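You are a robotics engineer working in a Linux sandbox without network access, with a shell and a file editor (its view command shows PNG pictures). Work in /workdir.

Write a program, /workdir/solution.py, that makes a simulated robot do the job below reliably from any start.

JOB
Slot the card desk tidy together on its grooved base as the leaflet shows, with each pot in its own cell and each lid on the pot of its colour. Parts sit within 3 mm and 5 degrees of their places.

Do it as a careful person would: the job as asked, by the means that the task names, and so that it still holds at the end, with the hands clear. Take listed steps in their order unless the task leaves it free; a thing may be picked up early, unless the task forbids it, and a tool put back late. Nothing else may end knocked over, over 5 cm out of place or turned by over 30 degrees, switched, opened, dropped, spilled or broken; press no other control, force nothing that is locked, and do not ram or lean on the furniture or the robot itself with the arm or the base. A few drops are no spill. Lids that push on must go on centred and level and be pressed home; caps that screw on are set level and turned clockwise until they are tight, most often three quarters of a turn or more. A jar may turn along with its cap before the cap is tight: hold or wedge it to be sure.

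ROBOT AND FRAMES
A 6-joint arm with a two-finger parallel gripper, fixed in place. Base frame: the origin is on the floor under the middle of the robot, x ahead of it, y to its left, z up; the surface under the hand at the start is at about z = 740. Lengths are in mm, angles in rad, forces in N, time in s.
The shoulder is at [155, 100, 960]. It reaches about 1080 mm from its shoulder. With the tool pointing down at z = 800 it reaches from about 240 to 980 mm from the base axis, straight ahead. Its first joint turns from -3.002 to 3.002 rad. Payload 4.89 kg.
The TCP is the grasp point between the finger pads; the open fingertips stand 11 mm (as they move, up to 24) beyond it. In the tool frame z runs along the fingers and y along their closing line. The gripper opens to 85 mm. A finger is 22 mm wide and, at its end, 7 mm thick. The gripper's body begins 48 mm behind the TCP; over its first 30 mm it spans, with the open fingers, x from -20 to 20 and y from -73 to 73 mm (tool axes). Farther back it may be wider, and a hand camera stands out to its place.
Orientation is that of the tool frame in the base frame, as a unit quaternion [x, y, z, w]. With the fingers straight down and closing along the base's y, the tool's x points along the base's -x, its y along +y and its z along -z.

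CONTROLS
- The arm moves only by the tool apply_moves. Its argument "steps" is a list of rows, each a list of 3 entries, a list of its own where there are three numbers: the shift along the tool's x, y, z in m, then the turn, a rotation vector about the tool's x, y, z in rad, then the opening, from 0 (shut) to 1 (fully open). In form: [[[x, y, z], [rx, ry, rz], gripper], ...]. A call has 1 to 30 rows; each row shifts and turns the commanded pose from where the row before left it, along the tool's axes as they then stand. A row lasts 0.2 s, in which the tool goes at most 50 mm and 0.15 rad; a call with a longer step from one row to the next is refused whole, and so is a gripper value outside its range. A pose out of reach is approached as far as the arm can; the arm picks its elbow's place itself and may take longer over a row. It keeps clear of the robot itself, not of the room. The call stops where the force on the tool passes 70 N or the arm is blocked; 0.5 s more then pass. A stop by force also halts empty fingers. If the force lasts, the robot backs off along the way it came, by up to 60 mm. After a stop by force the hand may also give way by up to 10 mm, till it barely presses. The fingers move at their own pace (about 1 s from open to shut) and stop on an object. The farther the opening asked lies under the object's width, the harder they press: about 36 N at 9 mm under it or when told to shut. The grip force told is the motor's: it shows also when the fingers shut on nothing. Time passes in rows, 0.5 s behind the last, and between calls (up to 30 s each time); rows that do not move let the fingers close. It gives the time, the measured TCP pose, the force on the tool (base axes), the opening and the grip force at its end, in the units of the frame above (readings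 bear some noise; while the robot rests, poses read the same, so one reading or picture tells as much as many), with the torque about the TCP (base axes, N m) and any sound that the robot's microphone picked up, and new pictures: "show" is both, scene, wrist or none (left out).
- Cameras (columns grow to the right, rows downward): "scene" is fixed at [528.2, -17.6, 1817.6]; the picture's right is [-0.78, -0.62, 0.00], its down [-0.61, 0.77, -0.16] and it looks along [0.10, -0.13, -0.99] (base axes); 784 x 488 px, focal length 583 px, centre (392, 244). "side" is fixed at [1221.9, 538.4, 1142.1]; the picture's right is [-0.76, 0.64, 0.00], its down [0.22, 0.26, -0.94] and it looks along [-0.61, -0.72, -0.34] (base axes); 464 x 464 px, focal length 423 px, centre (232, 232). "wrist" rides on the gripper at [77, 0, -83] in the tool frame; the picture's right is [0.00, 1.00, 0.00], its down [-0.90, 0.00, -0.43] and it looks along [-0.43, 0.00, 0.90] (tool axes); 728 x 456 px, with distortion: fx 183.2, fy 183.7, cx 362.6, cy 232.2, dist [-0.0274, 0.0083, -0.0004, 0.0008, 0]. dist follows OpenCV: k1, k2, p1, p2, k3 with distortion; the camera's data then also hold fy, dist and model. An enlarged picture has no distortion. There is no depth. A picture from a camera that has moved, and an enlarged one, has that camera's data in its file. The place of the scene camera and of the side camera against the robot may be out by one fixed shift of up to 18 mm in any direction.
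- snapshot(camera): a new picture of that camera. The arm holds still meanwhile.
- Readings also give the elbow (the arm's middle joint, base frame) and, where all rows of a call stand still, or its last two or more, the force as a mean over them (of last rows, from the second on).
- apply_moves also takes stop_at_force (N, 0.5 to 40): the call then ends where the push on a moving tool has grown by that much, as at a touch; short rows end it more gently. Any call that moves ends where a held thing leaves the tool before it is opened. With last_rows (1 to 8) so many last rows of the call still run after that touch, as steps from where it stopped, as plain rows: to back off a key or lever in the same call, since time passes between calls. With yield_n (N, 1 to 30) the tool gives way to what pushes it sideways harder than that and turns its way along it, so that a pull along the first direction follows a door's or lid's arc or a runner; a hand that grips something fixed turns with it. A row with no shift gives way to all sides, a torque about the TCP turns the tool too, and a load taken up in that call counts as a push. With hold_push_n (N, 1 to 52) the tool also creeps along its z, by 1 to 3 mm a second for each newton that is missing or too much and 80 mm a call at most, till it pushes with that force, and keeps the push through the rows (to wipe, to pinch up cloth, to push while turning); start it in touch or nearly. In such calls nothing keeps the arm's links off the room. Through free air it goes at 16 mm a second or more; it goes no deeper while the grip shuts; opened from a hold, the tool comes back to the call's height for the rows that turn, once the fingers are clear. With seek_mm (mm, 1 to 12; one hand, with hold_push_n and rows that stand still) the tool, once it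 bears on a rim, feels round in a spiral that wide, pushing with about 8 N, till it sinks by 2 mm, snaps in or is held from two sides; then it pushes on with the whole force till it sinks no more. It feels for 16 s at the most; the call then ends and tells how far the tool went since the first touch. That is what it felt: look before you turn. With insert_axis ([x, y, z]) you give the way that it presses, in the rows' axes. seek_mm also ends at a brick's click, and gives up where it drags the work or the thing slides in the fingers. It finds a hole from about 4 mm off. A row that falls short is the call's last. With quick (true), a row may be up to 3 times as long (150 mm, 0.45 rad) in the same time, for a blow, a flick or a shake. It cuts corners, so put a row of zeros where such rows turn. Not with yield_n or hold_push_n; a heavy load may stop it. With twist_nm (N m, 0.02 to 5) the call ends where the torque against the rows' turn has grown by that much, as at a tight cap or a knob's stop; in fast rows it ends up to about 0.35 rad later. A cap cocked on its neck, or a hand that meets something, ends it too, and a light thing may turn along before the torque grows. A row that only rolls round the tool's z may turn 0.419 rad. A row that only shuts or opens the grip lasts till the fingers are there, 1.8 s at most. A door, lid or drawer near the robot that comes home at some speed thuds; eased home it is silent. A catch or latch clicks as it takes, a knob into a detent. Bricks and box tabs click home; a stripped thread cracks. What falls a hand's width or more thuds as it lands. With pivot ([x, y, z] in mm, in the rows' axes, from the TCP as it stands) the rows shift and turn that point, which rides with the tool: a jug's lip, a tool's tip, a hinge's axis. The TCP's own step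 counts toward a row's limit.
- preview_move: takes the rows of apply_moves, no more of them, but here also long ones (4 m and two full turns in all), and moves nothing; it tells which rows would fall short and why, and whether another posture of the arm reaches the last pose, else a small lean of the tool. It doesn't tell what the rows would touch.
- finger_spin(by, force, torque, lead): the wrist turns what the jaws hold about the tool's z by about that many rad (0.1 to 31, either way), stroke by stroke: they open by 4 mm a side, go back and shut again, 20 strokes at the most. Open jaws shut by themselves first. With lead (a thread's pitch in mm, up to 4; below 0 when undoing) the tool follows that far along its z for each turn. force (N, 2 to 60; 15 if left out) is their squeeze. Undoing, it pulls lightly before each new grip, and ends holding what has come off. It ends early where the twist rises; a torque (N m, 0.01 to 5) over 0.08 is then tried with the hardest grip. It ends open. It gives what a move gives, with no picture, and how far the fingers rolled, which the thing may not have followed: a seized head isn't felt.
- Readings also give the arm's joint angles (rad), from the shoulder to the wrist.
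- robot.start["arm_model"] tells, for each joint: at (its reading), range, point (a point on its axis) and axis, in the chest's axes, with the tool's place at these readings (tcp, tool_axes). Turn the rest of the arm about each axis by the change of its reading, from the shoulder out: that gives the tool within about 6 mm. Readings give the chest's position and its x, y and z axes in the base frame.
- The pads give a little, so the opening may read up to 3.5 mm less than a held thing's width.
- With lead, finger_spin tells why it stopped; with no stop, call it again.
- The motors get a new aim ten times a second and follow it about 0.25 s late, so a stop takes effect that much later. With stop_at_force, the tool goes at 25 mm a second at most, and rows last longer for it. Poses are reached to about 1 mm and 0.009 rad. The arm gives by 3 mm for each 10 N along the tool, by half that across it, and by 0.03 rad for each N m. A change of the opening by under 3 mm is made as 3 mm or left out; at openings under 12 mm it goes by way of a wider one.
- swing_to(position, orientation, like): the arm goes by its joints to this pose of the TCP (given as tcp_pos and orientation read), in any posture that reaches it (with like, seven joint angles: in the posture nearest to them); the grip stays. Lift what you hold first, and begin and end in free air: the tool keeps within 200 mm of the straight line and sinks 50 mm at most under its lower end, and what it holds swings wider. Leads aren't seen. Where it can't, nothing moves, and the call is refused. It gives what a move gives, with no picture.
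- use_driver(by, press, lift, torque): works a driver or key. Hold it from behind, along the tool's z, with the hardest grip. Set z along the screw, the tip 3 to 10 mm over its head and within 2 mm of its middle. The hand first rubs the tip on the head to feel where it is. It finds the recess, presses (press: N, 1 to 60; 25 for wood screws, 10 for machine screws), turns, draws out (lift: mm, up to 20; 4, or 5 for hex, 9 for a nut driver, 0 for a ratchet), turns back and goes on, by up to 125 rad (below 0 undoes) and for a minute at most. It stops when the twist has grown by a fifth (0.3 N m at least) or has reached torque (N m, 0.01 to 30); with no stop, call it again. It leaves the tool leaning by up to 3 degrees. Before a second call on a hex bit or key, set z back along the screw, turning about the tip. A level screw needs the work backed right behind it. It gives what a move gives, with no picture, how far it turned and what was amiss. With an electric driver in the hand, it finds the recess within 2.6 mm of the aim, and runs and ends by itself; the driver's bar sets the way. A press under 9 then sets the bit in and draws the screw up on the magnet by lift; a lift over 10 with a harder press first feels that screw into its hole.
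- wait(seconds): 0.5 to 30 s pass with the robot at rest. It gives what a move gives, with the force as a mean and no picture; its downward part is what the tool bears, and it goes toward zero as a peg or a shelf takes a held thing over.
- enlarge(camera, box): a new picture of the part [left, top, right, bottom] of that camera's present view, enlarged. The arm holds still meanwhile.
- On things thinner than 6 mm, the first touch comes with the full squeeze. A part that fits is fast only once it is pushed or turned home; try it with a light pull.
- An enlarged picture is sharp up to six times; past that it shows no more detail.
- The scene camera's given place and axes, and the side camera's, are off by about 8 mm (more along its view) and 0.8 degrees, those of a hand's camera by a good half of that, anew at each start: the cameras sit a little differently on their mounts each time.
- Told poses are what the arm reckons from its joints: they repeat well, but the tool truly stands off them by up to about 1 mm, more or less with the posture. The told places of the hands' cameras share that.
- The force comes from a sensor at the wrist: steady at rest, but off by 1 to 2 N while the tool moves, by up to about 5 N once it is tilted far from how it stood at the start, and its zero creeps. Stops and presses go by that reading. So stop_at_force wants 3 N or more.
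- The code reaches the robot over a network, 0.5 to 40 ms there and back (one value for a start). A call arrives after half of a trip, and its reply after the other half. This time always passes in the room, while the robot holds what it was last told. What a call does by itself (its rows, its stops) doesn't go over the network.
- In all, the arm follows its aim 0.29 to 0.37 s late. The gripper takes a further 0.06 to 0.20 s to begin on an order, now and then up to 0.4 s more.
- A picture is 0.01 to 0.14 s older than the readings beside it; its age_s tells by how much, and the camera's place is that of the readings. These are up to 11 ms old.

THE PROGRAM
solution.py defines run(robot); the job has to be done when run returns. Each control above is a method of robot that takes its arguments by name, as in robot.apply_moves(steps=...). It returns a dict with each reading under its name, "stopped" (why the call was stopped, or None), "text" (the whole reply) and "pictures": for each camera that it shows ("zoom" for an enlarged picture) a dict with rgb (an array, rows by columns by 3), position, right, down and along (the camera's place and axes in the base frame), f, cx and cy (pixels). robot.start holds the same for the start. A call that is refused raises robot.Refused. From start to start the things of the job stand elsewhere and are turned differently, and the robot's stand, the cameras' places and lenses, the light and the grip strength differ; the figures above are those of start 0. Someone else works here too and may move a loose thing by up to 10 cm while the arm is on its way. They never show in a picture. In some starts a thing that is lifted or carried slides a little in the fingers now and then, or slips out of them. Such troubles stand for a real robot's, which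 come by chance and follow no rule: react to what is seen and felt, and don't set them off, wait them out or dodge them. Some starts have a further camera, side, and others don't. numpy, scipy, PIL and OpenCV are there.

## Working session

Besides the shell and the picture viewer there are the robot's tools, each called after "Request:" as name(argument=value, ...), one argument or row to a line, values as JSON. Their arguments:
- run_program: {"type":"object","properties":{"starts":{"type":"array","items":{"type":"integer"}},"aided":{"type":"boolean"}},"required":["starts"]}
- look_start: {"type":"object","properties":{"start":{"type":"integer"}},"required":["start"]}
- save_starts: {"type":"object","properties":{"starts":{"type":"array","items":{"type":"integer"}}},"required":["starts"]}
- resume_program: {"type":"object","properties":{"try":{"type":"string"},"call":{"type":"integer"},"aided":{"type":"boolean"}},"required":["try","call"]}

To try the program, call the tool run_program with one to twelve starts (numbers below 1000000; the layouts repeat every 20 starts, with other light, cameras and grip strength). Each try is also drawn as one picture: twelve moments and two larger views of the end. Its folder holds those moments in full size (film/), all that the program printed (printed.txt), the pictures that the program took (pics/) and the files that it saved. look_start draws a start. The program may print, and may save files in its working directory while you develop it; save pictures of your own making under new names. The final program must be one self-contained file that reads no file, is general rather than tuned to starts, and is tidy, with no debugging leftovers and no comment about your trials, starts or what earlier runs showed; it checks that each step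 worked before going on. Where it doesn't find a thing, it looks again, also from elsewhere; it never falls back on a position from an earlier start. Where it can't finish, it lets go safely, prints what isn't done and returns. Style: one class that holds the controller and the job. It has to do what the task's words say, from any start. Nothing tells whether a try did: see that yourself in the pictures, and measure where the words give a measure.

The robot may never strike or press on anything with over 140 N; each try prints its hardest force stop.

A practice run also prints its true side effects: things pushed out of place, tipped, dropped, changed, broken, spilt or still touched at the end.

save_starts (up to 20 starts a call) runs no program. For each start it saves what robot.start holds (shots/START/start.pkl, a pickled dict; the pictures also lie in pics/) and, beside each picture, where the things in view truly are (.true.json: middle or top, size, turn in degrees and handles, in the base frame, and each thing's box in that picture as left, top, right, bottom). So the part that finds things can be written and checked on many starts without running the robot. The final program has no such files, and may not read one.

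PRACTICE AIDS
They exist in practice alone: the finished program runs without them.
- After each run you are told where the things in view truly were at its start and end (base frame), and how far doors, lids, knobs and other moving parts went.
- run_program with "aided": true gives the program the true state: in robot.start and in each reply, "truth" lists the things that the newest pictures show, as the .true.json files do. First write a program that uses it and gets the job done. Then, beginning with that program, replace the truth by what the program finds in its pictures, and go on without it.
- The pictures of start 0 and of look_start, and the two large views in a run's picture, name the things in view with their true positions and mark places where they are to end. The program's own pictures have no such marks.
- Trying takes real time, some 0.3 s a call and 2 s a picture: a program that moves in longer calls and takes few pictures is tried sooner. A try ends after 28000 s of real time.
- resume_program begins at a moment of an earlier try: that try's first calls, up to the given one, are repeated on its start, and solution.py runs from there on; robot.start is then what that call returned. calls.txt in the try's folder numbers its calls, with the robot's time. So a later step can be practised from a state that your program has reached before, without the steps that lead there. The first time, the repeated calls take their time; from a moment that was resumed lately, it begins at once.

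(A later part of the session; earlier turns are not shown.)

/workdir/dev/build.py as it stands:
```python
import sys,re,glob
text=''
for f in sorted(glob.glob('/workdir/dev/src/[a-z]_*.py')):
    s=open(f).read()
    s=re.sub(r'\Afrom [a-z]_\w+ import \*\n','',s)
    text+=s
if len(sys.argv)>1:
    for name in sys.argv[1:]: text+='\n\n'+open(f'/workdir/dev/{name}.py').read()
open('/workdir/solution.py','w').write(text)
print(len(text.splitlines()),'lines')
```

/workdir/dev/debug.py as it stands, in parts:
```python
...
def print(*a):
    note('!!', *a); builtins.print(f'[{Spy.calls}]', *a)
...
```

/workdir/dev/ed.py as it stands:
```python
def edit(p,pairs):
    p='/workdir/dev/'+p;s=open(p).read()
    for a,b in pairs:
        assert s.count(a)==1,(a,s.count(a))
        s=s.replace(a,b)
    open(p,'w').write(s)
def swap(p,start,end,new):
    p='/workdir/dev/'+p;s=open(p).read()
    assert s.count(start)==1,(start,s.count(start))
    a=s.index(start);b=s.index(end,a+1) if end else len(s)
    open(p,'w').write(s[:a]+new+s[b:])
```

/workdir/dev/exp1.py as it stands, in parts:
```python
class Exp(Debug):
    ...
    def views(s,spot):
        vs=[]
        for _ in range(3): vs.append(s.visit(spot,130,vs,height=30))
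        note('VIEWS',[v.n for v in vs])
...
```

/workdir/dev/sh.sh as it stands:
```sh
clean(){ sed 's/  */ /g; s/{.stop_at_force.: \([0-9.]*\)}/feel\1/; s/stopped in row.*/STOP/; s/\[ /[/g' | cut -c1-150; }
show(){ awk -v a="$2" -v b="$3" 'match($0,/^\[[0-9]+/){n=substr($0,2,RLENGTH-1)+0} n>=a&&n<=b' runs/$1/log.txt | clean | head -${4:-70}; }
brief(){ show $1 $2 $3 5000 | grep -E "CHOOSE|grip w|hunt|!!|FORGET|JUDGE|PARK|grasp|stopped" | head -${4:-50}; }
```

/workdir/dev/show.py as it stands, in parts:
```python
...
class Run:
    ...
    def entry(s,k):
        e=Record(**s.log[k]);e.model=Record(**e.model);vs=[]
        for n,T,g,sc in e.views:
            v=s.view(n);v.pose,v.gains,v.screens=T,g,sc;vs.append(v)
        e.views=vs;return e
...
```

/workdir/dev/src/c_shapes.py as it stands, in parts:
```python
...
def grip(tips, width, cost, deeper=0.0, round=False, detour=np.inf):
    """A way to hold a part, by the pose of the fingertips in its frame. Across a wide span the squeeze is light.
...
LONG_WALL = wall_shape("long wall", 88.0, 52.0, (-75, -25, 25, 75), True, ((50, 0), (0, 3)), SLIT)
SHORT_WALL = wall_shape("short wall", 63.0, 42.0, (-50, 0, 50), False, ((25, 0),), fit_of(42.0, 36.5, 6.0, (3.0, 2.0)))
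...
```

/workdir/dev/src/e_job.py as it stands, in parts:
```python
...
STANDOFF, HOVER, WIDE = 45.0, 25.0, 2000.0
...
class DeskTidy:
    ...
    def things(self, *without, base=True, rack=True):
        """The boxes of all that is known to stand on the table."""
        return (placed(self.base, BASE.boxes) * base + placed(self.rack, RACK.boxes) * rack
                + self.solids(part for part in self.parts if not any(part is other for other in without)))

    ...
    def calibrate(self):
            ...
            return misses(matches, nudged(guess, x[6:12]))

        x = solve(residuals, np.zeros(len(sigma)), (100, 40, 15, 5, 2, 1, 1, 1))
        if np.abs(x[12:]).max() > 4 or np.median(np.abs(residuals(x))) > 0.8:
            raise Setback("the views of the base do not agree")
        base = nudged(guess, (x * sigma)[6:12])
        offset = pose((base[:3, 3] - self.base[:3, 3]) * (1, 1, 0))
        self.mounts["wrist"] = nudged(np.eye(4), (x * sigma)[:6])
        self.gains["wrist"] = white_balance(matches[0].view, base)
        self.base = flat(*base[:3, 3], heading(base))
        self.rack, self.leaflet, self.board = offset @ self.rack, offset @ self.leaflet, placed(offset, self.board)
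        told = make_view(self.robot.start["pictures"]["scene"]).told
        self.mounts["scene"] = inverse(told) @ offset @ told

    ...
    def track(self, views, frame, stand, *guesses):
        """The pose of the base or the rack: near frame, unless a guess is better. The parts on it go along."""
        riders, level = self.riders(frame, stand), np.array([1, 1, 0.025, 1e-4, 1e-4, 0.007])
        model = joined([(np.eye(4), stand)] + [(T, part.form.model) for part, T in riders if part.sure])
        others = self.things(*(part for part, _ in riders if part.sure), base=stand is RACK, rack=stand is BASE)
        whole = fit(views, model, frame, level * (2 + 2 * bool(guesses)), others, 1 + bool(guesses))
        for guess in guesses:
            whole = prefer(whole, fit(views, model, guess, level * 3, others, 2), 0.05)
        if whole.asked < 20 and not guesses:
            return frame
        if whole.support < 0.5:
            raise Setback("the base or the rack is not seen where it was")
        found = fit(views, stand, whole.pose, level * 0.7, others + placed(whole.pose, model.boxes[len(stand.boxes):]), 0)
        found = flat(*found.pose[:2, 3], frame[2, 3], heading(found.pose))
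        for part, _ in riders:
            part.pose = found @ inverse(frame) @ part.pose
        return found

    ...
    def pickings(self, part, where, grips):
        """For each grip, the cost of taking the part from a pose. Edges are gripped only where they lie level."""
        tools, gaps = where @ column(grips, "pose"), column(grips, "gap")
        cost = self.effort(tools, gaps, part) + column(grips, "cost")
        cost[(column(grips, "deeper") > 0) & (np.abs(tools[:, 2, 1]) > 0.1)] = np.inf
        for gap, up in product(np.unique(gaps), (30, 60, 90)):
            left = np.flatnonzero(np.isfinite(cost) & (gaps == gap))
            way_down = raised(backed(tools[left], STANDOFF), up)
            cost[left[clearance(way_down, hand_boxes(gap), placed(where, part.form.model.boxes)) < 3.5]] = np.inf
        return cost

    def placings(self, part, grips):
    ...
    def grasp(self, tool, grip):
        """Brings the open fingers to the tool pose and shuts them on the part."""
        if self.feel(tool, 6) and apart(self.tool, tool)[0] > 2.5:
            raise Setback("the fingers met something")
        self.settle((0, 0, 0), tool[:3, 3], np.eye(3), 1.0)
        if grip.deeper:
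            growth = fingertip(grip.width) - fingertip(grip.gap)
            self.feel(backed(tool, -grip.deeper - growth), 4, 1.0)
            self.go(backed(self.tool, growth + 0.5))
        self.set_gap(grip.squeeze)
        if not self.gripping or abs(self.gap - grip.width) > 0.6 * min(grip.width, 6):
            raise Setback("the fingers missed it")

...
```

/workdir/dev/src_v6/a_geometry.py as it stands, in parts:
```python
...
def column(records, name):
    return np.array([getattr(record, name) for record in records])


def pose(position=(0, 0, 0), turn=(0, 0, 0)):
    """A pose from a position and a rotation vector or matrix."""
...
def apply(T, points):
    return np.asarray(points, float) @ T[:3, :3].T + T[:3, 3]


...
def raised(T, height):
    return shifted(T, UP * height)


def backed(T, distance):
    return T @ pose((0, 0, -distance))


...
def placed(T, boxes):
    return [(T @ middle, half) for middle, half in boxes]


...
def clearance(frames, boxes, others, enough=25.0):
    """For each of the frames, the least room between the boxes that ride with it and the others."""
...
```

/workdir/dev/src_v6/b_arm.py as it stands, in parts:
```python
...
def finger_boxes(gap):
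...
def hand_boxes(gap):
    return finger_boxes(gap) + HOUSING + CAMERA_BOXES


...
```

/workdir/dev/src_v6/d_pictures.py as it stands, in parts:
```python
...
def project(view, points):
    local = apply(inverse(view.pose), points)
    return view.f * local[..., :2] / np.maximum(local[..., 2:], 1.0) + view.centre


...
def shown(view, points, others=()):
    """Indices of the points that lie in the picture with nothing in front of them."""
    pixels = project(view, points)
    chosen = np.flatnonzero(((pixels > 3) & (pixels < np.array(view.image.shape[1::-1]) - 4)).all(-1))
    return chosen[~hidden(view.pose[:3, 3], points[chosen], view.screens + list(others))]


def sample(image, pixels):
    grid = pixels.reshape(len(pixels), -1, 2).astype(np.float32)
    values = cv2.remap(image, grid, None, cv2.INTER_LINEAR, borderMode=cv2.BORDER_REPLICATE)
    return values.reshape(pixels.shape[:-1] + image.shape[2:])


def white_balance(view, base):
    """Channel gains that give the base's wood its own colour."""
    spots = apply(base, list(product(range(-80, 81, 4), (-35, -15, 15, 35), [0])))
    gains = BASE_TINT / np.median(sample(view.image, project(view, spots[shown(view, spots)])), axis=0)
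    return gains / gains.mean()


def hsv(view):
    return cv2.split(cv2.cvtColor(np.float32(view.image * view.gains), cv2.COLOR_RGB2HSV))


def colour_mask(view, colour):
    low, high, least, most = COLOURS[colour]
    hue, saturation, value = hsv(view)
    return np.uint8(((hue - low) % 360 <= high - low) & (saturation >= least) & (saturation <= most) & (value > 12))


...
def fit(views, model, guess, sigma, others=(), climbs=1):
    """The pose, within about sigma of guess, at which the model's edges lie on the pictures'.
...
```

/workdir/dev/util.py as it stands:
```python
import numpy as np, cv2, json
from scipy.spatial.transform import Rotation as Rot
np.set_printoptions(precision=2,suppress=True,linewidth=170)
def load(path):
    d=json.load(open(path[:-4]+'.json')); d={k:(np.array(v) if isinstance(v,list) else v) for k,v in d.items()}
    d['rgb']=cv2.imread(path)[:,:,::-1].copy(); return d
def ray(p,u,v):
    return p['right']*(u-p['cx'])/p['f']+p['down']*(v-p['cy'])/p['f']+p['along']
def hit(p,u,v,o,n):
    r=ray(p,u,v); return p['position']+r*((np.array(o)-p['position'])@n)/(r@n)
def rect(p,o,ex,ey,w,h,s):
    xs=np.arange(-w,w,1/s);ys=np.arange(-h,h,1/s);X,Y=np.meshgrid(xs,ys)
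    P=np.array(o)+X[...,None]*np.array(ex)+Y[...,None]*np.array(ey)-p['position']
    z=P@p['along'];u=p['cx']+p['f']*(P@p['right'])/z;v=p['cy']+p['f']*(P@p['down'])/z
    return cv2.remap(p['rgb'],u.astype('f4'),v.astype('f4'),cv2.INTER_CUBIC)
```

```bash
cd /workdir; . dev/sh.sh; show 035_start9 1 480 5000 | grep -E "CHOOSE|grip w|hunt|!!|FORGET|JUDGE|PARK|grasp|stopped|REVIEW|SEARCH|measure" | head -120
```

```text
[15 t32 c9] SEARCH blue pot [214.35 -492.32 768. ]
[18 t36 c10] SEARCH orange pot [194.96 -771.57 768. ]
[21 t39 c10] SEARCH teal pot [122.33 -547.55 768. ]
[24 t42 c11] SEARCH green pot [329.27 -545.53 768. ]
[27 t44 c11] SEARCH yellow pot [-5.39 -536.18 768. ]
[30 t47 c12] SEARCH red pot [302.57 -308.75 768. ]
[33 t50 c12] SEARCH green lid [-71.13 -441.53 768. ]
[38 t59 c13] SEARCH yellow lid [69.56 -378.58 768. ]
[41 t60 c14] SEARCH blue lid [219.95 -309.64 768. ]
[43 t63 c14] CHOOSE back long wall at [738.65 -529.09 775. ] up [0. 0. 1.] yaw -179
[43 t63 c18] grip w 3.0 [50. 0. 40.93] z [0. -0. -1.] x [1. 0. 0.] tilt 0
 fit#47 measure pic [47] sup 0.93/102 [-0.36 0.05 0.01 -0.07 0. -0.09]
 fit#48 measure pic [47] sup 0.94/103 [-0.36 0.06 0.16 -0.06 0.06 -0.09]
[50 t81 c18] grasp [-0.08 -0.46 0.34 -0.39 0.23 -0.16] gap 2.7 17.7 F [-0.5, 0.1, 0.4]
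 fit#53 measure pic [66] sup 1.00/184 [-0.44 0.18 0.01 0.48 0. 0.1 ]
 fit#54 measure pic [66] sup 1.00/173 [-0.47 -0. -0.01 0.25 -0.07 0.1 ]
[66 t106 c18] JUDGE back long wall True [-0.57 0.04 -0.02 0.48 0. 0.06] base [488.77 -496.76 -170.46]
[66 t106 c18] CHOOSE middle long wall at [739.15 -563.09 775. ] up [0. 0. 1.] yaw -179
[66 t106 c22] grip w 3.0 [50. 0. 40.93] z [0. -0. -1.] x [1. 0. 0.] tilt 0
 fit#55 measure pic [70] sup 0.91/103 [-0.2 0.04 -0.02 -0. 0. -0.1 ]
 fit#56 measure pic [70] sup 0.93/105 [-0.45 0.03 -0.18 -0.03 0.13 -0.1 ]
[73 t120 c22] grasp [-0.25 -0.23 0.61 -0.11 0.12 -0.29] gap 2.7 18.2 F [-1.2, 0.4, 0.1]
 fit#61 measure pic [89] sup 1.00/176 [-0.37 0.67 0.02 -0.11 0.01 -0.02]
 fit#62 measure pic [89] sup 1.00/166 [-0.32 0.58 0.4 -0.37 -0.08 -0.01]
[89 t146 c22] JUDGE middle long wall True [-0.57 0.35 -0. -0.11 0.01 -0.06] base [488.2 -496.47 -170.5 ]
[89 t146 c22] CHOOSE front long wall at [739.65 -597.08 775. ] up [0. 0. 1.] yaw -179
[89 t146 c26] grip w 3.0 [50. 0. 40.93] z [0. -0. -1.] x [1. 0. 0.] tilt 0
 fit#63 measure pic [93] sup 0.92/106 [-0.01 -0.15 0.01 0.04 0. -0.08]
 fit#64 measure pic [93] sup 0.90/110 [0.05 0.04 0.21 0.38 0.04 -0.03]
[97 t162 c26] grasp [-0.24 0.06 -0.16 -0.16 -0.11 -0.04] gap 2.7 18.0 F [-0.6, -0.3, -0.5]
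[103 t174 c26] FORGET front long wall [486.31 -451.75 820.34] 
!! front long wall: it slipped out of the fingers
[107 t179 c27] SEARCH front long wall [486.31 -451.75 820.34]
 hunt#75 pics [109, 111, 113, 115] grey long wall merit 0.96 sup 0.96/1001 at [488.66 -468.98 759.79] up [0. 1. -0.01]
[115 t193 c42] CHOOSE front long wall at [488.65 -469.05 759.79] up [0. 1. -0.01] yaw 10
[115 t193 c54] grip w 52.0 [38.34 23.29 26. ] z [-0.5 -0.87 -0. ] x [-0.87 0.5 -0. ] tilt 30
 fit#95 measure pic [118] sup 1.00/128 [0.4 -0.63 0. -0.21 -0.03 -0.17]
 fit#96 measure pic [118] sup 1.00/114 [0.51 -1.11 -0.03 -1.19 -0.03 -0.18]
[121 t232 c54] stopped STOP
[123 t235 c54] grasp [-0.29 -0.22 0.38 -0.02 0.01 -0.17] gap 55.0 9.8 F [-1.0, -0.1, 3.1]
[124 t237 c54] PARK
[127 t252 c59] FORGET front long wall [738.27 -529.3 873.7 ] 
!! front long wall: it slipped out of the fingers
[131 t259 c60] SEARCH front long wall [738.27 -529.3 873.7 ]
 hunt#113 pics [133, 135, 139, 144] grey long wall merit 0.91 sup 0.91/1110 at [740.81 -616.73 763.43] up [0.22 0.97 0.08]
[144 t282 c80] CHOOSE front long wall at [740.8 -616.73 763.4 ] up [0.22 0.97 0.08] yaw 93
[144 t282 c89] grip w 52.0 [-37.66 23.29 26. ] z [-0.5 -0.87 0. ] x [0.87 -0.5 0. ] tilt 18
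 fit#127 measure pic [147] sup 0.99/170 [-0.01 -0.67 0.12 0.08 0.01 -0.16]
 fit#128 measure pic [147] sup 0.99/170 [-0.02 -0.73 0.11 0.03 0.01 -0.18]
[153 t328 c89] grasp [0.04 -0.98 2.79 -0.46 0.04 -0.11] gap 51.9 17.2 F [-0.1, 0.5, -0.1]
[154 t330 c89] PARK
!! front long wall: the base or the rack is not seen where it was
[163 t351 c95] PARK
!! front long wall: it needs another hold
[184 t385 c100] FORGET front long wall [714.95 -596.27 836.86] 
[184 t385 c100] SEARCH front long wall [714.95 -596.27 836.86]
 hunt#161 pics [187, 189, 193, 197] grey long wall merit 0.84 sup 0.84/1252 at [781.75 -598.85 764.21] up [0. -1. -0.]
[197 t408 c122] CHOOSE front long wall at [781.76 -598.85 764.19] up [0. -1. -0.] yaw 120
[197 t408 c128] grip w 52.0 [-45.74 -22.88 26. ] z [-0.64 0.77 -0. ] x [0.77 0.64 -0. ] tilt 40
 fit#172 measure pic [200] sup 0.22/164 [0.03 -0.52 -0.26 0.08 -0.05 -0.42]
 fit#173 measure pic [200] sup 0.26/167 [1. -4.54 1.55 11.57 -1.46 0.03]
!! front long wall: it is no longer where it was
[203 t444 c129] FORGET front long wall [782.54 -629.03 764.19] 
[203 t444 c129] SEARCH front long wall [782.54 -629.03 764.19]
 hunt#188 pics [206, 208, 212, 216] grey long wall merit 0.90 sup 0.90/1224 at [782.7 -644.97 761.59] up [0.2 -0.98 -0.09]
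[216 t466 c154] CHOOSE front long wall at [782.7 -644.97 761.58] up [0.2 -0.98 -0.09] yaw 117
[216 t466 c162] grip w 52.0 [38.34 -23.29 26. ] z [-0.5 0.87 -0. ] x [0.87 0.5 -0. ] tilt 19
 fit#205 measure pic [219] sup 0.98/252 [-0.11 0.51 -0.24 -0.06 -0.07 0.07]
 fit#206 measure pic [219] sup 0.98/252 [-0.12 0.53 -0.24 -0.04 -0.07 0.07]
[222 t506 c162] stopped STOP
[224 t509 c162] grasp [-0.14 0.01 0.5 -0.27 0.11 -0.42] gap 49.9 0.0 F [0.9, 1.9, 0.6]
!! front long wall: the fingers missed it
[229 t516 c163] FORGET front long wall [782.97 -644.87 761.05] 
[229 t516 c163] SEARCH front long wall [782.97 -644.87 761.05]
 hunt#227 pics [232, 236, 238, 240] grey long wall merit 0.85 sup 0.85/1240 at [781.06 -660.3 761.68] up [0.2 -0.98 -0.1 ]
[240 t532 c192] CHOOSE front long wall at [781.07 -660.31 761.67] up [0.2 -0.98 -0.1 ] yaw 119
[240 t532 c199] grip w 52.0 [42.26 -22.88 26. ] z [-0.64 0.77 -0. ] x [0.77 0.64 -0. ] tilt 29
 fit#238 measure pic [243] sup 0.96/244 [0.07 0.22 -0.31 -0.1 -0.03 0.06]
 fit#239 measure pic [243] sup 0.96/244 [0.06 0.23 -0.32 -0.08 -0.03 0.06]
[246 t573 c199] stopped STOP
[248 t576 c199] grasp [0.59 -0.27 -1.08 -0.11 0.02 -0.13] gap 49.9 0.1 F [-0.5, 3.9, 0.4]
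!! front long wall: the fingers missed it
[250 t580 c199] REVIEW
 fit#245 measure pic [255, 257, 259, 261] sup 0.93/969 [0.03 -0.27 0.04 -0.12 -0.03 0. ]
 fit#246 measure pic [255, 257, 259, 261] sup 0.94/972 [0.06 -0.28 0.05 -0.61 -0.08 -0. ]
 fit#247 measure pic [255, 257, 259, 261] sup 0.40/874 [1.02 -0.19 0.01 1.85 -0. 0.03]
 fit#248 measure pic [255, 257, 259, 261] sup 0.41/883 [0.11 0.19 -3.04 2.24 1.56 0.08]
[263 t600 c203] FORGET back long wall [496.99 -546.02 774.01] 
[263 t600 c203] SEARCH back long wall [496.99 -546.02 774.01]
 hunt#274 pics [266, 268, 270, 272] grey long wall merit 0.53 sup 0.67/787 at [498.74 -556.93 777.29] up [0. -0.43 0.9 ]
[273 t613 c216] SEARCH back long wall [767.92 -674.67 768. ]
 hunt#280 pics [275, 277, 281, 285] grey long wall merit 0.20 sup 0.25/834 at [889.93 -649.15 769.54] up [-0.06 0.05 -1. ]
[288 t668 c233] SEARCH back long wall [479.94 -433.87 768. ]
 hunt#326 pics [290, 292, 294, 297] grey long wall merit 0.76 sup 0.93/448 at [496.85 -545.79 774.43] up [0. 0. 1.]
[297 t685 c244] JUDGE back long wall True [-0.49 -0.18 0.27 0.17 -0.03 0.13] base [488.09 -496.78 -170.41]
[299 t697 c244] FORGET middle long wall [488.64 -496.94 774.02] 
[299 t697 c244] SEARCH middle long wall [488.64 -496.94 774.02]
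 hunt#354 pics [302, 304, 306, 308] grey long wall merit 0.31 sup 0.41/225 at [488. -268.52 763.65] up [-0.01 -0.24 -0.97]
[309 t713 c252] SEARCH middle long wall [767.9 -674.7 768. ]
 hunt#376 pics [311, 313, 315, 319] grey long wall merit 0.28 sup 0.33/855 at [912.13 -648.66 783.92] up [-0.21 0.97 0.15]
[322 t754 c272] SEARCH middle long wall [754.8 -488.3 768. ]
 hunt#404 pics [324, 326, 328, 330] grey long wall merit 0.34 sup 0.41/860 at [720.65 -453.23 765.79] up [-0.01 -0.03 1. ]
[330 t767 c287] SEARCH middle long wall [479.61 -437.23 768. ]
 hunt#413 pics [332, 334, 336, 339] grey long wall merit 0.40 sup 0.51/362 at [461.2 -272.89 763.34] up [0.01 0.39 -0.92]
[339 t798 c296] SEARCH middle long wall [947.66 -596.02 768. ]
 hunt#446 pics [341, 343, 345, 347] grey long wall merit 0.21 sup 0.22/1224 at [926.78 -643.83 790.78] up [-0.13 -0.96 0.26]
[353 t848 c318] SEARCH middle long wall [750.02 -568.25 768. ]
 hunt#459 pics [355, 357, 359, 364] grey long wall merit 0.26 sup 0.32/531 at [708.17 -651.2 826.85] up [-0.99 -0.11 -0.04]
[364 t869 c332] SEARCH middle long wall [879.52 -679.5 768. ]
 hunt#498 pics [368, 370, 372, 374] grey long wall merit 0.20 sup 0.22/1276 at [923.13 -648.59 790.58] up [-0.12 -0.99 0.03]
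[377 t926 c357] SEARCH middle long wall [-47.27 -182.16 768. ]
[378 t927 c358] SEARCH middle long wall [354.68 -685.66 768. ]
 hunt#510 pics [380, 382, 384, 386] grey long wall merit 0.40 sup 0.47/962 at [364.74 -701.05 771.25] up [-0. -0.26 -0.97]
[386 t943 c370] SEARCH middle long wall [35.81 61.88 768. ]
!! middle long wall: it is not in sight
[392 t970 c371] SEARCH middle long wall [488.64 -496.94 774.02]
 hunt#538 pics [394, 396, 398, 401] grey long wall merit 0.40 sup 0.48/445 at [419.03 -263.69 764.67] up [0. 0.03 1. ]
[402 t987 c382] SEARCH middle long wall [478.55 -431.72 768. ]
 hunt#573 pics [404, 406, 408, 410] grey long wall merit 0.34 sup 0.39/461 at [486.64 -247.06 758.33] up [0. -0.61 0.79]
[410 t1012 c394] SEARCH middle long wall [767.35 -674.84 768. ]
```

```bash
cd /workdir; . dev/sh.sh; show 035_start9 410 560 5000 | grep -E "CHOOSE|grip w|hunt|!!|FORGET|JUDGE|PARK|grasp|stopped|REVIEW|SEARCH|measure" | head -50; cd dev; cat show.py; python3 show.py 35_9 2 0.8 p255 p257 p259 p261
```

```text
[410 t1012 c394] SEARCH middle long wall [767.35 -674.84 768. ]
 hunt#586 pics [412, 414, 416, 418] grey long wall merit 0.79 sup 0.90/1072 at [705.69 -665.93 837.16] up [-1. -0.09 0. ]
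[418 t1034 c412] CHOOSE middle long wall at [705.69 -665.92 837.17] up [-1. -0.09 0. ] yaw 94
[418 t1034 c415] grip w 3.0 [-54.96 0. 42.1 ] z [0.5 0. -0.87] x [-0.87 0. -0.5 ] tilt 60
 fit#612 measure pic [421] sup 0.96/117 [0.63 0.11 -0.05 0.08 0.02 0.05]
 fit#613 measure pic [421] sup 0.96/121 [0.68 0.09 -0.08 0.08 0.02 0.04]
[424 t1068 c416] grasp [0.25 0.08 0.36 -0.14 -0.27 0.11] gap 2.7 18.6 F [-0.5, 0.1, -1.9]
 fit#618 measure pic [444] sup 0.95/127 [-0.54 -0.25 0. -0.57 -0.01 0.01]
 fit#619 measure pic [444] sup 0.87/119 [0.06 -0.64 0.44 -0.77 -0.21 -0.1 ]
[444 t1107 c417] JUDGE middle long wall True [0.16 -0.3 -0.02 0.57 0.01 -0.02] base [487.68 -497.16 -170.18]
[447 t1111 c418] FORGET front long wall [782.59 -670.82 761.45] 
[447 t1111 c418] SEARCH front long wall [782.59 -670.82 761.45]
 hunt#647 pics [450, 452, 454, 458] grey long wall merit 0.92 sup 0.92/1222 at [782.93 -673.13 761.44] up [0.2 -0.98 -0.08]
[458 t1127 c440] CHOOSE front long wall at [782.93 -673.14 761.44] up [0.2 -0.98 -0.08] yaw 115
[458 t1127 c446] grip w 52.0 [54.26 -22.88 26. ] z [-0.64 0.77 -0. ] x [0.77 0.64 -0. ] tilt 29
 fit#650 measure pic [461] sup 0.97/239 [0.22 0.54 -0.03 -0.03 -0. 0.04]
 fit#651 measure pic [461] sup 0.97/239 [0.22 0.55 -0.03 -0.02 -0. 0.04]
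[466 t1171 c454] grasp [-0.31 0.32 3.1 -0.14 -0.01 0.04] gap 51.9 17.4 F [-0.4, -0.5, -1.2]
[467 t1172 c454] PARK
!! front long wall: it needs another hold
[485 t1208 c459] FORGET front long wall [479.69 -448.12 836.25] 
[485 t1208 c459] SEARCH front long wall [479.69 -448.12 836.25]
 hunt#691 pics [488, 490, 492, 494] grey long wall merit 0.70 sup 0.88/946 at [480.2 -451.37 836.42] up [1. -0.04 -0. ]
[494 t1222 c475] CHOOSE front long wall at [480.19 -451.37 836.42] up [1. -0.04 -0. ] yaw -79
[494 t1222 c479] grip w 3.0 [54.96 0. 42.1 ] z [-0.5 -0. -0.87] x [0.87 -0. -0.5 ] tilt 60
 fit#695 measure pic [498] sup 0.99/114 [1.45 -0.07 0.83 -0.13 -0.34 0.11]
 fit#696 measure pic [498] sup 1.00/112 [1.87 -0.04 1.01 -0.12 -0.39 0.09]
[501 t1258 c480] grasp [-0.22 0.22 -0.16 -0.08 0.02 0.18] gap 3.1 18.4 F [0.0, 0.3, 1.9]
 fit#701 measure pic [521] sup 0.97/120 [0.37 0.64 -0.01 0.05 -0. -0.1 ]
 fit#702 measure pic [521] sup 0.86/121 [0.09 0.7 0.23 -0. -0.08 -0.11]
[521 t1296 c481] JUDGE front long wall True [0.13 0.26 -0.04 0.05 -0. -0.05] base [486.62 -496.45 -169.98]
[521 t1296 c481] CHOOSE short wall 1 at [728.26 -452.82 770. ] up [0. 0. 1.] yaw -177
[521 t1296 c483] grip w 3.0 [25. 0. 40.93] z [0. -0. -1.] x [1. 0. 0.] tilt 0
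 fit#703 measure pic [525] sup 0.95/96 [-0.88 -0.48 0.01 0.33 -0. -0.05]
 fit#704 measure pic [525] sup 0.93/89 [-0.61 -0.46 1.19 0.35 0.05 -0.04]
[528 t1310 c484] grasp [-0.57 0.16 0.14 0.02 -0.22 -0.02] gap 2.7 18.3 F [-1.9, 0.1, 0.0]
 fit#709 measure pic [540] sup 1.00/93 [-0.03 -0.17 0.03 -0.46 0.01 0.32]
 fit#710 measure pic [540] sup 1.00/93 [0.03 -0.28 0.13 -0.54 0.08 0.33]
[540 t1330 c484] JUDGE short wall 1 True [0.32 0.2 0. 0.46 -0.01 0.45] base [486.86 -496.56 -170.01]
[540 t1330 c484] CHOOSE short wall 2 at [730.25 -486.77 770. ] up [0. 0. 1.] yaw -177
[540 t1330 c486] grip w 3.0 [25. 0. 40.93] z [0. -0. -1.] x [1. 0. 0.] tilt 0
 fit#711 measure pic [543] sup 1.00/85 [-0.59 -1.14 0.01 -0.49 0. 0.02]
 fit#712 measure pic [543] sup 1.00/80 [-0.54 -0.29 0.86 0.65 0.2 -0.03]
[546 t1344 c486] grasp [-0.25 -0.3 0.13 0.15 -0.01 -0.07] gap 2.7 18.2 F [-1.5, 0.1, -0.1]
[552 t1355 c487] FORGET short wall 2 [510.38 -489.48 867.01] 
!! short wall 2: it slipped out of the fingers
[556 t1361 c488] SEARCH short wall 2 [510.38 -489.48 867.01]
 hunt#721 pics [558, 562, 564, 569] grey short wall merit 0.86 sup 0.95/715 at [510.94 -488.46 800.6 ] up [-0. 0. 1.]
"""show.py RUN cols scale item...   item = fit number, or pN for the picture of call N"""
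import sys,glob,pickle;sys.path[:0]=['/workdir/dev/src','/workdir/dev']
from e_job import *
from util import load
DEG=np.array([1,1,1,57.3,57.3,57.3])
class Run:
    def __init__(s,n):
        n,_,k=str(n).partition('_');s.dir=glob.glob(f'/workdir/runs/{int(n):03d}_start{k or "*"}')[0]
        try: s.d=pickle.load(open(s.dir+'/log.pkl','rb'));s.log=s.d['log']
        except FileNotFoundError: s.d=None
        calls=[int(l.split()[0]) for l in open(s.dir+'/calls.txt') if 'enlarge' in l]
        files=sorted(glob.glob(s.dir+'/pics/*zoom.png'),key=lambda f:int(f.split('/')[-1].split('_')[0]))
        s.files=dict(zip(calls[::-1],files[::-1]))
    def view(s,n):
        v=make_view(load(s.files[n]));v.n=n
        if s.d and 'views' in s.d and n in s.d['views']: v.pose,v.gains,v.screens=s.d['views'][n]
        elif s.d:
            cam='scene' if v.told[2,3]>1400 else 'wrist';v.pose=v.told@s.d['mounts'][cam];v.gains=s.d['gains'][cam]
        return v
    def entry(s,k):
        e=Record(**s.log[k]);e.model=Record(**e.model);vs=[]
        for n,T,g,sc in e.views:
            v=s.view(n);v.pose,v.gains,v.screens=T,g,sc;vs.append(v)
        e.views=vs;return e
def image(v): return np.clip(255*(v.image/255)**0.75,0,255).astype('u1').copy()
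def draw(im,v,model,T,others=(),col=(0,255,0)):
    ch=visible_edges(v,model,T,others,5000)
    for p in project(v,apply(T,model.points[ch])): cv2.circle(im,(int(p[0]*16),int(p[1]*16)),16,col,-1,cv2.LINE_AA,4)
    return im
def sheet(ims,cols,sc,out='/workdir/pics/a.png'):
    H=max(i.shape[0] for i,_ in ims);W=max(i.shape[1] for i,_ in ims);o=[]
    for i,t in ims:
        p=np.zeros((H,W,3),'u1');p[:i.shape[0],:i.shape[1]]=i
        p=cv2.resize(p,None,fx=sc,fy=sc,interpolation=cv2.INTER_AREA if sc<1 else cv2.INTER_CUBIC);cv2.putText(p,t,(3,14),0,0.45,(255,255,0),1);o.append(p)
    while len(o)%cols:o.append(o[0]*0)
    cv2.imwrite(out,np.vstack([np.hstack(o[k:k+cols]) for k in range(0,len(o),cols)])[:,:,::-1])
def zoom(R,k,sc=4,half=(85,75)):
    e=R.entry(k);v=e.views[-1];P=project(v,apply(e.pose,e.model.points[visible_edges(v,e.model,e.pose,e.others,5000)]))
    c=((P.min(0)+P.max(0))/2).astype(int);x0,y0=np.maximum(c-half,0)
    im=cv2.resize(image(v)[y0:y0+2*half[1],x0:x0+2*half[0]],None,fx=sc,fy=sc,interpolation=cv2.INTER_CUBIC)
    for p in (P-(x0,y0)+0.5)*sc-0.5: cv2.circle(im,(int(p[0]*16),int(p[1]*16)),20,(0,255,255),-1,cv2.LINE_AA,4)
    return im,f'#{k} {e.support:.2f}'
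if __name__=='__main__':
    R=Run(sys.argv[1]);ims=[]
    for a in sys.argv[4:]:
        if a[0]=='p': ims.append((image(R.view(int(a[1:]))),a))
        else:
            e=R.entry(int(a));v=e.views[-1];ims.append((draw(image(v),v,e.model,e.pose,e.others),f'#{a} {e.caller} p{v.n} {e.support:.2f}'))
    sheet(ims,int(sys.argv[2]),float(sys.argv[3]))
```

View /workdir/pics/a.png

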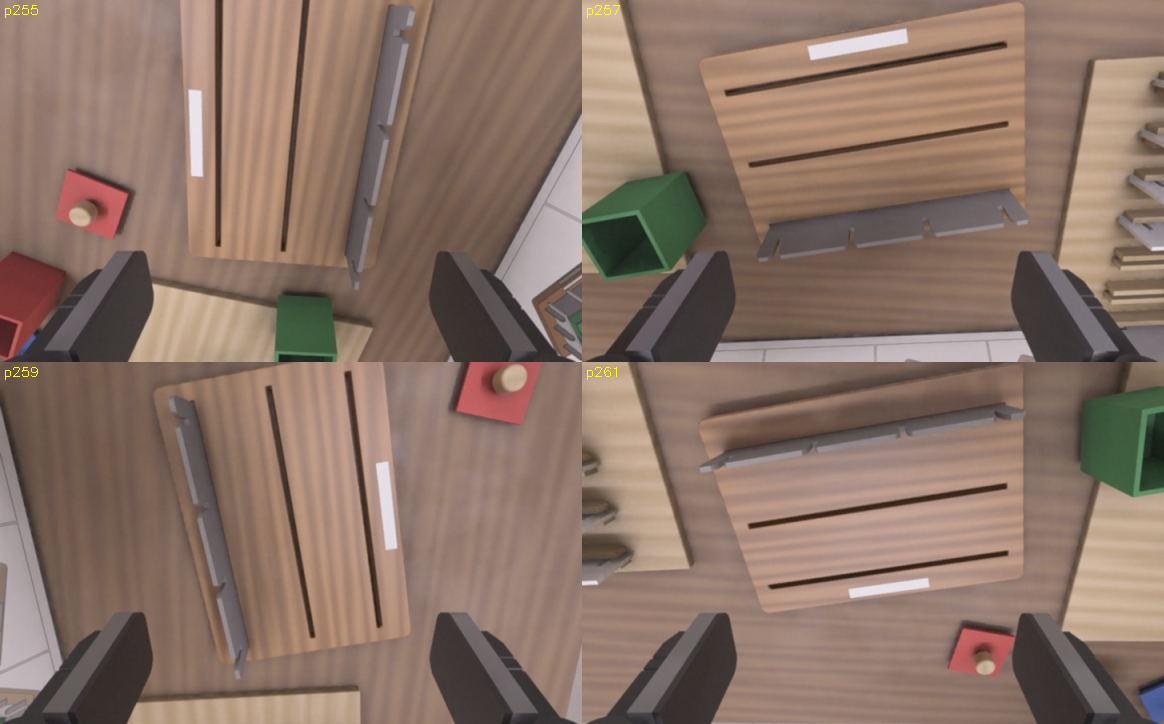

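```bash
cd /workdir/dev; cat > t_grey.py <<'EOF'
import sys
from show import *
R=Run(sys.argv[1])
for k in map(int,sys.argv[2:]):
    e=R.entry(k)
    form=LONG_WALL if len(e.model.points)==len(LONG_WALL.model.points) else SHORT_WALL
    for v in e.views:
        pts=apply(e.pose,form.body);P=project(v,pts[shown(v,pts,e.others)])
        h,s,val=[sample(c,P) for c in hsv(v)]
        print(k,v.n,len(P),'gains',np.round(v.gains,2),'h',np.percentile(h,(10,50,90)).round(),'s',np.percentile(s,(10,50,90)).round(2),'v',np.percentile(val,(10,50,90)).round(), 'cov',sample(colour_mask(v,'grey'),P).mean().round(2))
EOF
python3 t_grey.py 35_9 245 53 61 618 701 709
```

```text
245 255 195 gains [1.01 1.04 0.95] h [19. 22. 25.] s [0.12 0.15 0.17] v [65. 77. 95.] cov 0.79
245 257 195 gains [1.01 1.04 0.95] h [18. 22. 25.] s [0.13 0.16 0.2 ] v [60. 69. 85.] cov 0.47
245 259 195 gains [1.01 1.04 0.95] h [19. 22. 26.] s [0.13 0.15 0.18] v [65. 74. 87.] cov 0.7
245 261 195 gains [1.01 1.04 0.95] h [30. 32. 35.] s [0.12 0.2  0.22] v [ 62.  72. 107.] cov 0.21
53 66 195 gains [1.01 1.04 0.95] h [31. 34. 38.] s [0.07 0.08 0.15] v [ 81. 127. 142.] cov 0.94
61 89 195 gains [1.01 1.04 0.95] h [31. 33. 37.] s [0.07 0.08 0.14] v [ 78. 122. 141.] cov 0.93
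618 444 191 gains [1.01 1.04 0.95] h [28. 36. 41.] s [0.06 0.08 0.32] v [ 38. 139. 148.] cov 0.82
701 521 195 gains [1.01 1.04 0.95] h [28. 35. 40.] s [0.06 0.07 0.32] v [ 38. 152. 163.] cov 0.77
709 540 135 gains [1.01 1.04 0.95] h [30. 33. 39.] s [0.05 0.1  0.14] v [138. 171. 206.] cov 1.0
```

```bash
cd /workdir/dev; cat > t_grey2.py <<'EOF'
import sys
from show import *
for name in sys.argv[1:]:
    R=Run(name)
    if not R.d: continue
    W,B=[],[];covs=[]
    for k,e in enumerate(R.log):
        n=len(e['model']['points'])
        form=LONG_WALL if n==len(LONG_WALL.model.points) else SHORT_WALL if n==len(SHORT_WALL.model.points) else None
        if form is None or e['caller']!='measure' or e['support']<0.85 or e['climbs']!=1: continue
        try: e=R.entry(k)
        except KeyError: continue
        c=[]
        for v in e.views:
            pts=apply(e.pose,form.body);P=project(v,pts[shown(v,pts,e.others)])
            if len(P)<8: continue
            h,s,val=hsv(v);ws=sample(s,P);W.append(ws);c.append([(ws<=t).mean() for t in (.16,.19,.22,.25)])
            wood=(h>10)&(h<50)&(s>0.1)&(val>40);B.append(s[wood][::50])
        if c: covs.append(np.mean(c,0))
    W,B,covs=np.concatenate(W),np.concatenate(B),np.array(covs)
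    print(name,len(covs),'wall s',np.percentile(W,(50,75,90,95)).round(2),'min cov',covs.min(0).round(2),'wood hist',(np.histogram(B,np.arange(.1,.52,.03))[0]/len(B)*100).round())
EOF
python3 t_grey2.py 27_0 34_4 34_5 34_6 34_7 35_4 35_7 35_8 35_9 33_3 32_0 2>&1 | tail -20
```

```text
Traceback (most recent call last):
  File "/workdir/dev/t_grey2.py", line 20, in <module>
    W,B,covs=np.concatenate(W),np.concatenate(B),np.array(covs)
             ~~~~~~~~~~~~~~^^^
ValueError: need at least one array to concatenate
```

```bash
cd /workdir/dev; sed -i 's/    W,B,covs=np.concatenate/    if not W: continue\n    W,B,covs=np.concatenate/' t_grey2.py; python3 t_grey2.py 34_4 34_5 34_6 34_7 35_4 35_7 35_8 35_9 33_3 32_0 2>&1 | tail -20
```

```text
34_4 10 wall s [0.05 0.09 0.12 0.13] min cov [0.84 1.   1.   1.  ] wood hist [ 6.  2.  2.  2.  2.  6. 13. 33. 27.  4.  1.  1.  0.  0.]
34_5 14 wall s [0.04 0.08 0.11 0.12] min cov [0.99 1.   1.   1.  ] wood hist [ 3.  4.  3.  9. 15. 15. 13. 14. 14.  5.  3.  1.  1.  0.]
34_6 14 wall s [0.04 0.08 0.09 0.1 ] min cov [0.97 0.99 1.   1.  ] wood hist [ 2.  2.  1.  4. 11. 16. 13. 14. 18. 11.  4.  3.  1.  0.]
34_7 5 wall s [0.03 0.05 0.07 0.12] min cov [0.92 0.99 0.99 1.  ] wood hist [ 3.  1.  2.  4.  5.  8. 14. 23. 20. 12.  5.  1.  1.  1.]
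35_4 20 wall s [0.04 0.07 0.11 0.13] min cov [0.94 0.97 0.99 1.  ] wood hist [ 4.  4.  3.  2.  4. 11. 21. 22. 17.  5.  2.  1.  1.  0.]
35_7 14 wall s [0.05 0.07 0.08 0.09] min cov [0.98 0.98 1.   1.  ] wood hist [ 3.  2.  1.  2.  8. 15. 15. 13. 18. 14.  4.  2.  1.  0.]
35_8 16 wall s [0.06 0.11 0.13 0.14] min cov [0.98 0.99 0.99 1.  ] wood hist [ 2.  2.  5. 12. 16. 15. 14. 16. 10.  4.  3.  1.  0.  0.]
35_9 23 wall s [0.09 0.14 0.17 0.2 ] min cov [0.54 0.77 0.82 0.83] wood hist [ 5.  4.  3.  2.  1.  1.  2. 10. 18. 20. 17.  8.  4.  2.]
```

```bash
cd /workdir/dev; cat > t_wb.py <<'EOF'
import sys
from show import *
for name in sys.argv[1:]:
    R=Run(name)
    G,L=[],[]
    for k,e in enumerate(R.log):
        if e['caller']=='calibrate' and e['support']>0.55:
            e=R.entry(k);v=e.views[0]
            G.append(white_balance(v,e.pose))
            spots=apply(e.pose,[(x,y,0) for x in range(-24,25,4) for y in (-66.5,-65,-63.5)]);s=shown(v,spots)
            if len(s):
                c=np.median(sample(v.image,project(v,spots[s])),axis=0);L.append(c)
    G,L=np.array(G),np.array(L)
    print(name,'wood r/b',(G[:,0]/G[:,2]).round(2),'label b/r',(L[:,2]/L[:,0]).round(2),'label v',L.max(1).round(),'g wood',(G[:,1]**2/G[:,0]/G[:,2]).mean().round(2),'g label',(L[:,0]*L[:,2]/L[:,1]**2).mean().round(2))
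EOF
python3 t_wb.py 34_4 34_5 34_6 34_7 35_4 35_7 35_8 35_9  2>&1 | tail -20
```

```text
34_4 wood r/b [1.04 1.04 1.01 1.14 1.14 1.  ] label b/r [1.01 1.05 1.04 1.04 1.03 1.04] label v [243. 233. 244. 249. 245. 253.] g wood 1.12 g label 1.08
34_5 wood r/b [0.91 1.02 0.97 0.95 1.02 0.92] label b/r [1.01 1.02 0.99 1.02 1.   1.04] label v [230. 233. 249. 232. 255. 225.] g wood 1.09 g label 1.06
34_6 wood r/b [0.87 0.91 1.05 0.89 0.9  0.83] label b/r [0.95 0.95 0.95 0.94 0.94 0.95] label v [223. 230. 224. 212. 221. 215.] g wood 1.06 g label 1.06
34_7 wood r/b [0.95 1.1  0.95 0.96 0.99 0.9 ] label b/r [1.02 1.01 0.99 1.01 1.   1.01] label v [205. 216. 215. 215. 202. 199.] g wood 1.05 g label 1.05
35_4 wood r/b [1.04 1.04 1.   1.13 1.14 1.  ] label b/r [1.01 1.05 1.04 1.04 1.04 1.04] label v [243. 233. 244. 249. 245. 253.] g wood 1.12 g label 1.08
35_7 wood r/b [0.95 1.11 0.95 0.96 0.99 0.9 ] label b/r [1.02 1.   0.99 1.01 1.   1.01] label v [205. 216. 216. 215. 202. 199.] g wood 1.05 g label 1.05
35_8 wood r/b [0.83 0.9  1.02 0.87 1.02 0.86] label b/r [0.94 0.94 0.94 0.95 0.95 0.95] label v [208. 235. 214. 194. 224. 199.] g wood 1.12 g label 1.11
35_9 wood r/b [1.06 0.92 0.96 1.02 0.92 1.13] label b/r [1.01 1.   1.   1.01 1.   1.01] label v [246. 238. 249. 212. 233. 233.] g wood 1.12 g label 1.08
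```

```bash
cd /workdir/dev; cp -r src src_v7; cat > e1.py <<'EOF'
from ed import *
edit('src/e_job.py',[
('''        self.gains["wrist"] = white_balance(matches[0].view, base)
''','''        self.gains["wrist"] = np.mean([white_balance(match.view, base) for match in matches], axis=0)
'''),
('''        if not self.gripping or abs(self.gap - grip.width) > 0.6 * min(grip.width, 6):
''','''        if not (self.gripping and -0.6 * min(grip.width, 6) < self.gap - grip.width < 1.8):
'''),
('''        for gap, up in product(np.unique(gaps), (30, 60, 90)):
            left = np.flatnonzero(np.isfinite(cost) & (gaps == gap))
            way_down = raised(backed(tools[left], STANDOFF), up)
            cost[left[clearance(way_down, hand_boxes(gap), placed(where, part.form.model.boxes)) < 3.5]] = np.inf
        return cost
''','''        own, others = placed(where, part.form.model.boxes), self.things(part, base=False, rack=False)
        for gap, up in product(np.unique(gaps), (30, 60, 90)):
            left = np.flatnonzero(np.isfinite(cost) & (gaps == gap))
            cost[left[clearance(raised(backed(tools[left], STANDOFF), up), hand_boxes(gap), own) < 3.5]] = np.inf
        for width in np.unique(widths):
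            left = np.flatnonzero(np.isfinite(cost) & (widths == width))
            cost[left[clearance(tools[left], finger_boxes(width), others) < 0]] = np.inf
        return cost
'''),
('''        """For each grip, the cost of taking the part from a pose. Edges are gripped only where they lie level."""
        tools, gaps = where @ column(grips, "pose"), column(grips, "gap")
''','''        """For each grip, the cost of taking the part, and no other along with it, from a pose.

        Edges are gripped only where they lie level.
        """
        tools, gaps, widths = where @ column(grips, "pose"), column(grips, "gap"), column(grips, "width")
'''),
('''        found = fit(views, stand, whole.pose, level * 0.7, others + placed(whole.pose, model.boxes[len(stand.boxes):]), 0)
''','''        others += placed(whole.pose, model.boxes[len(stand.boxes):])
        found = fit(views, stand, whole.pose, level * 0.7, others, 0)
'''),
])
EOF
python3 e1.py; cd ..; grep -h "grasp" runs/03[45]*/log.txt | awk '{for(i=1;i<=NF;i++) if($i=="gap") print $(i+1)}' | sort -n | uniq -c | tr '\n' ';'; echo; python3 dev/build.py debug; awk 'length>120' dev/src/*.py | head; time python3 dev/t_dry.py 4 6 | tail -12
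```

```text
      1 0.0;     18 2.7;     72 2.8;     17 2.9;      5 3.1;      4 3.2;      1 14.8;      3 15.2;      5 15.5;     23 15.6;      1 42.0;      1 45.2;      1 46.5;      2 49.9;      2 51.9;      1 52.0;      1 52.1;      1 55.0;
1919 lines
4 back:0/0 midd:0/0 fron:0/0 shor:0/0 IN-112>[,0,72,90] shor:0/0 shor:0/0 shor:0/0 blue:0/0 oran:0/0 teal:0/0 yell:0/0 IN-136>[,0,96,90] red :0/0 yell:0/0 red :0/0 blue:0/0 2149 39.7
5 back:0/0 midd:2/10 fron:1/10 shor:0/0 shor:0/0 shor:0/0 shor:0/0 blue:0/0 oran:0/0 teal:0/0 yell:0/0 IN-122>[,0,82,50] red :0/0 yell:0/0 red :0/0 IN-123>[,0,83,50] blue:0/0 2068 37.5
real	1m18.457s
user	1m16.951s
sys	0m1.370s
```

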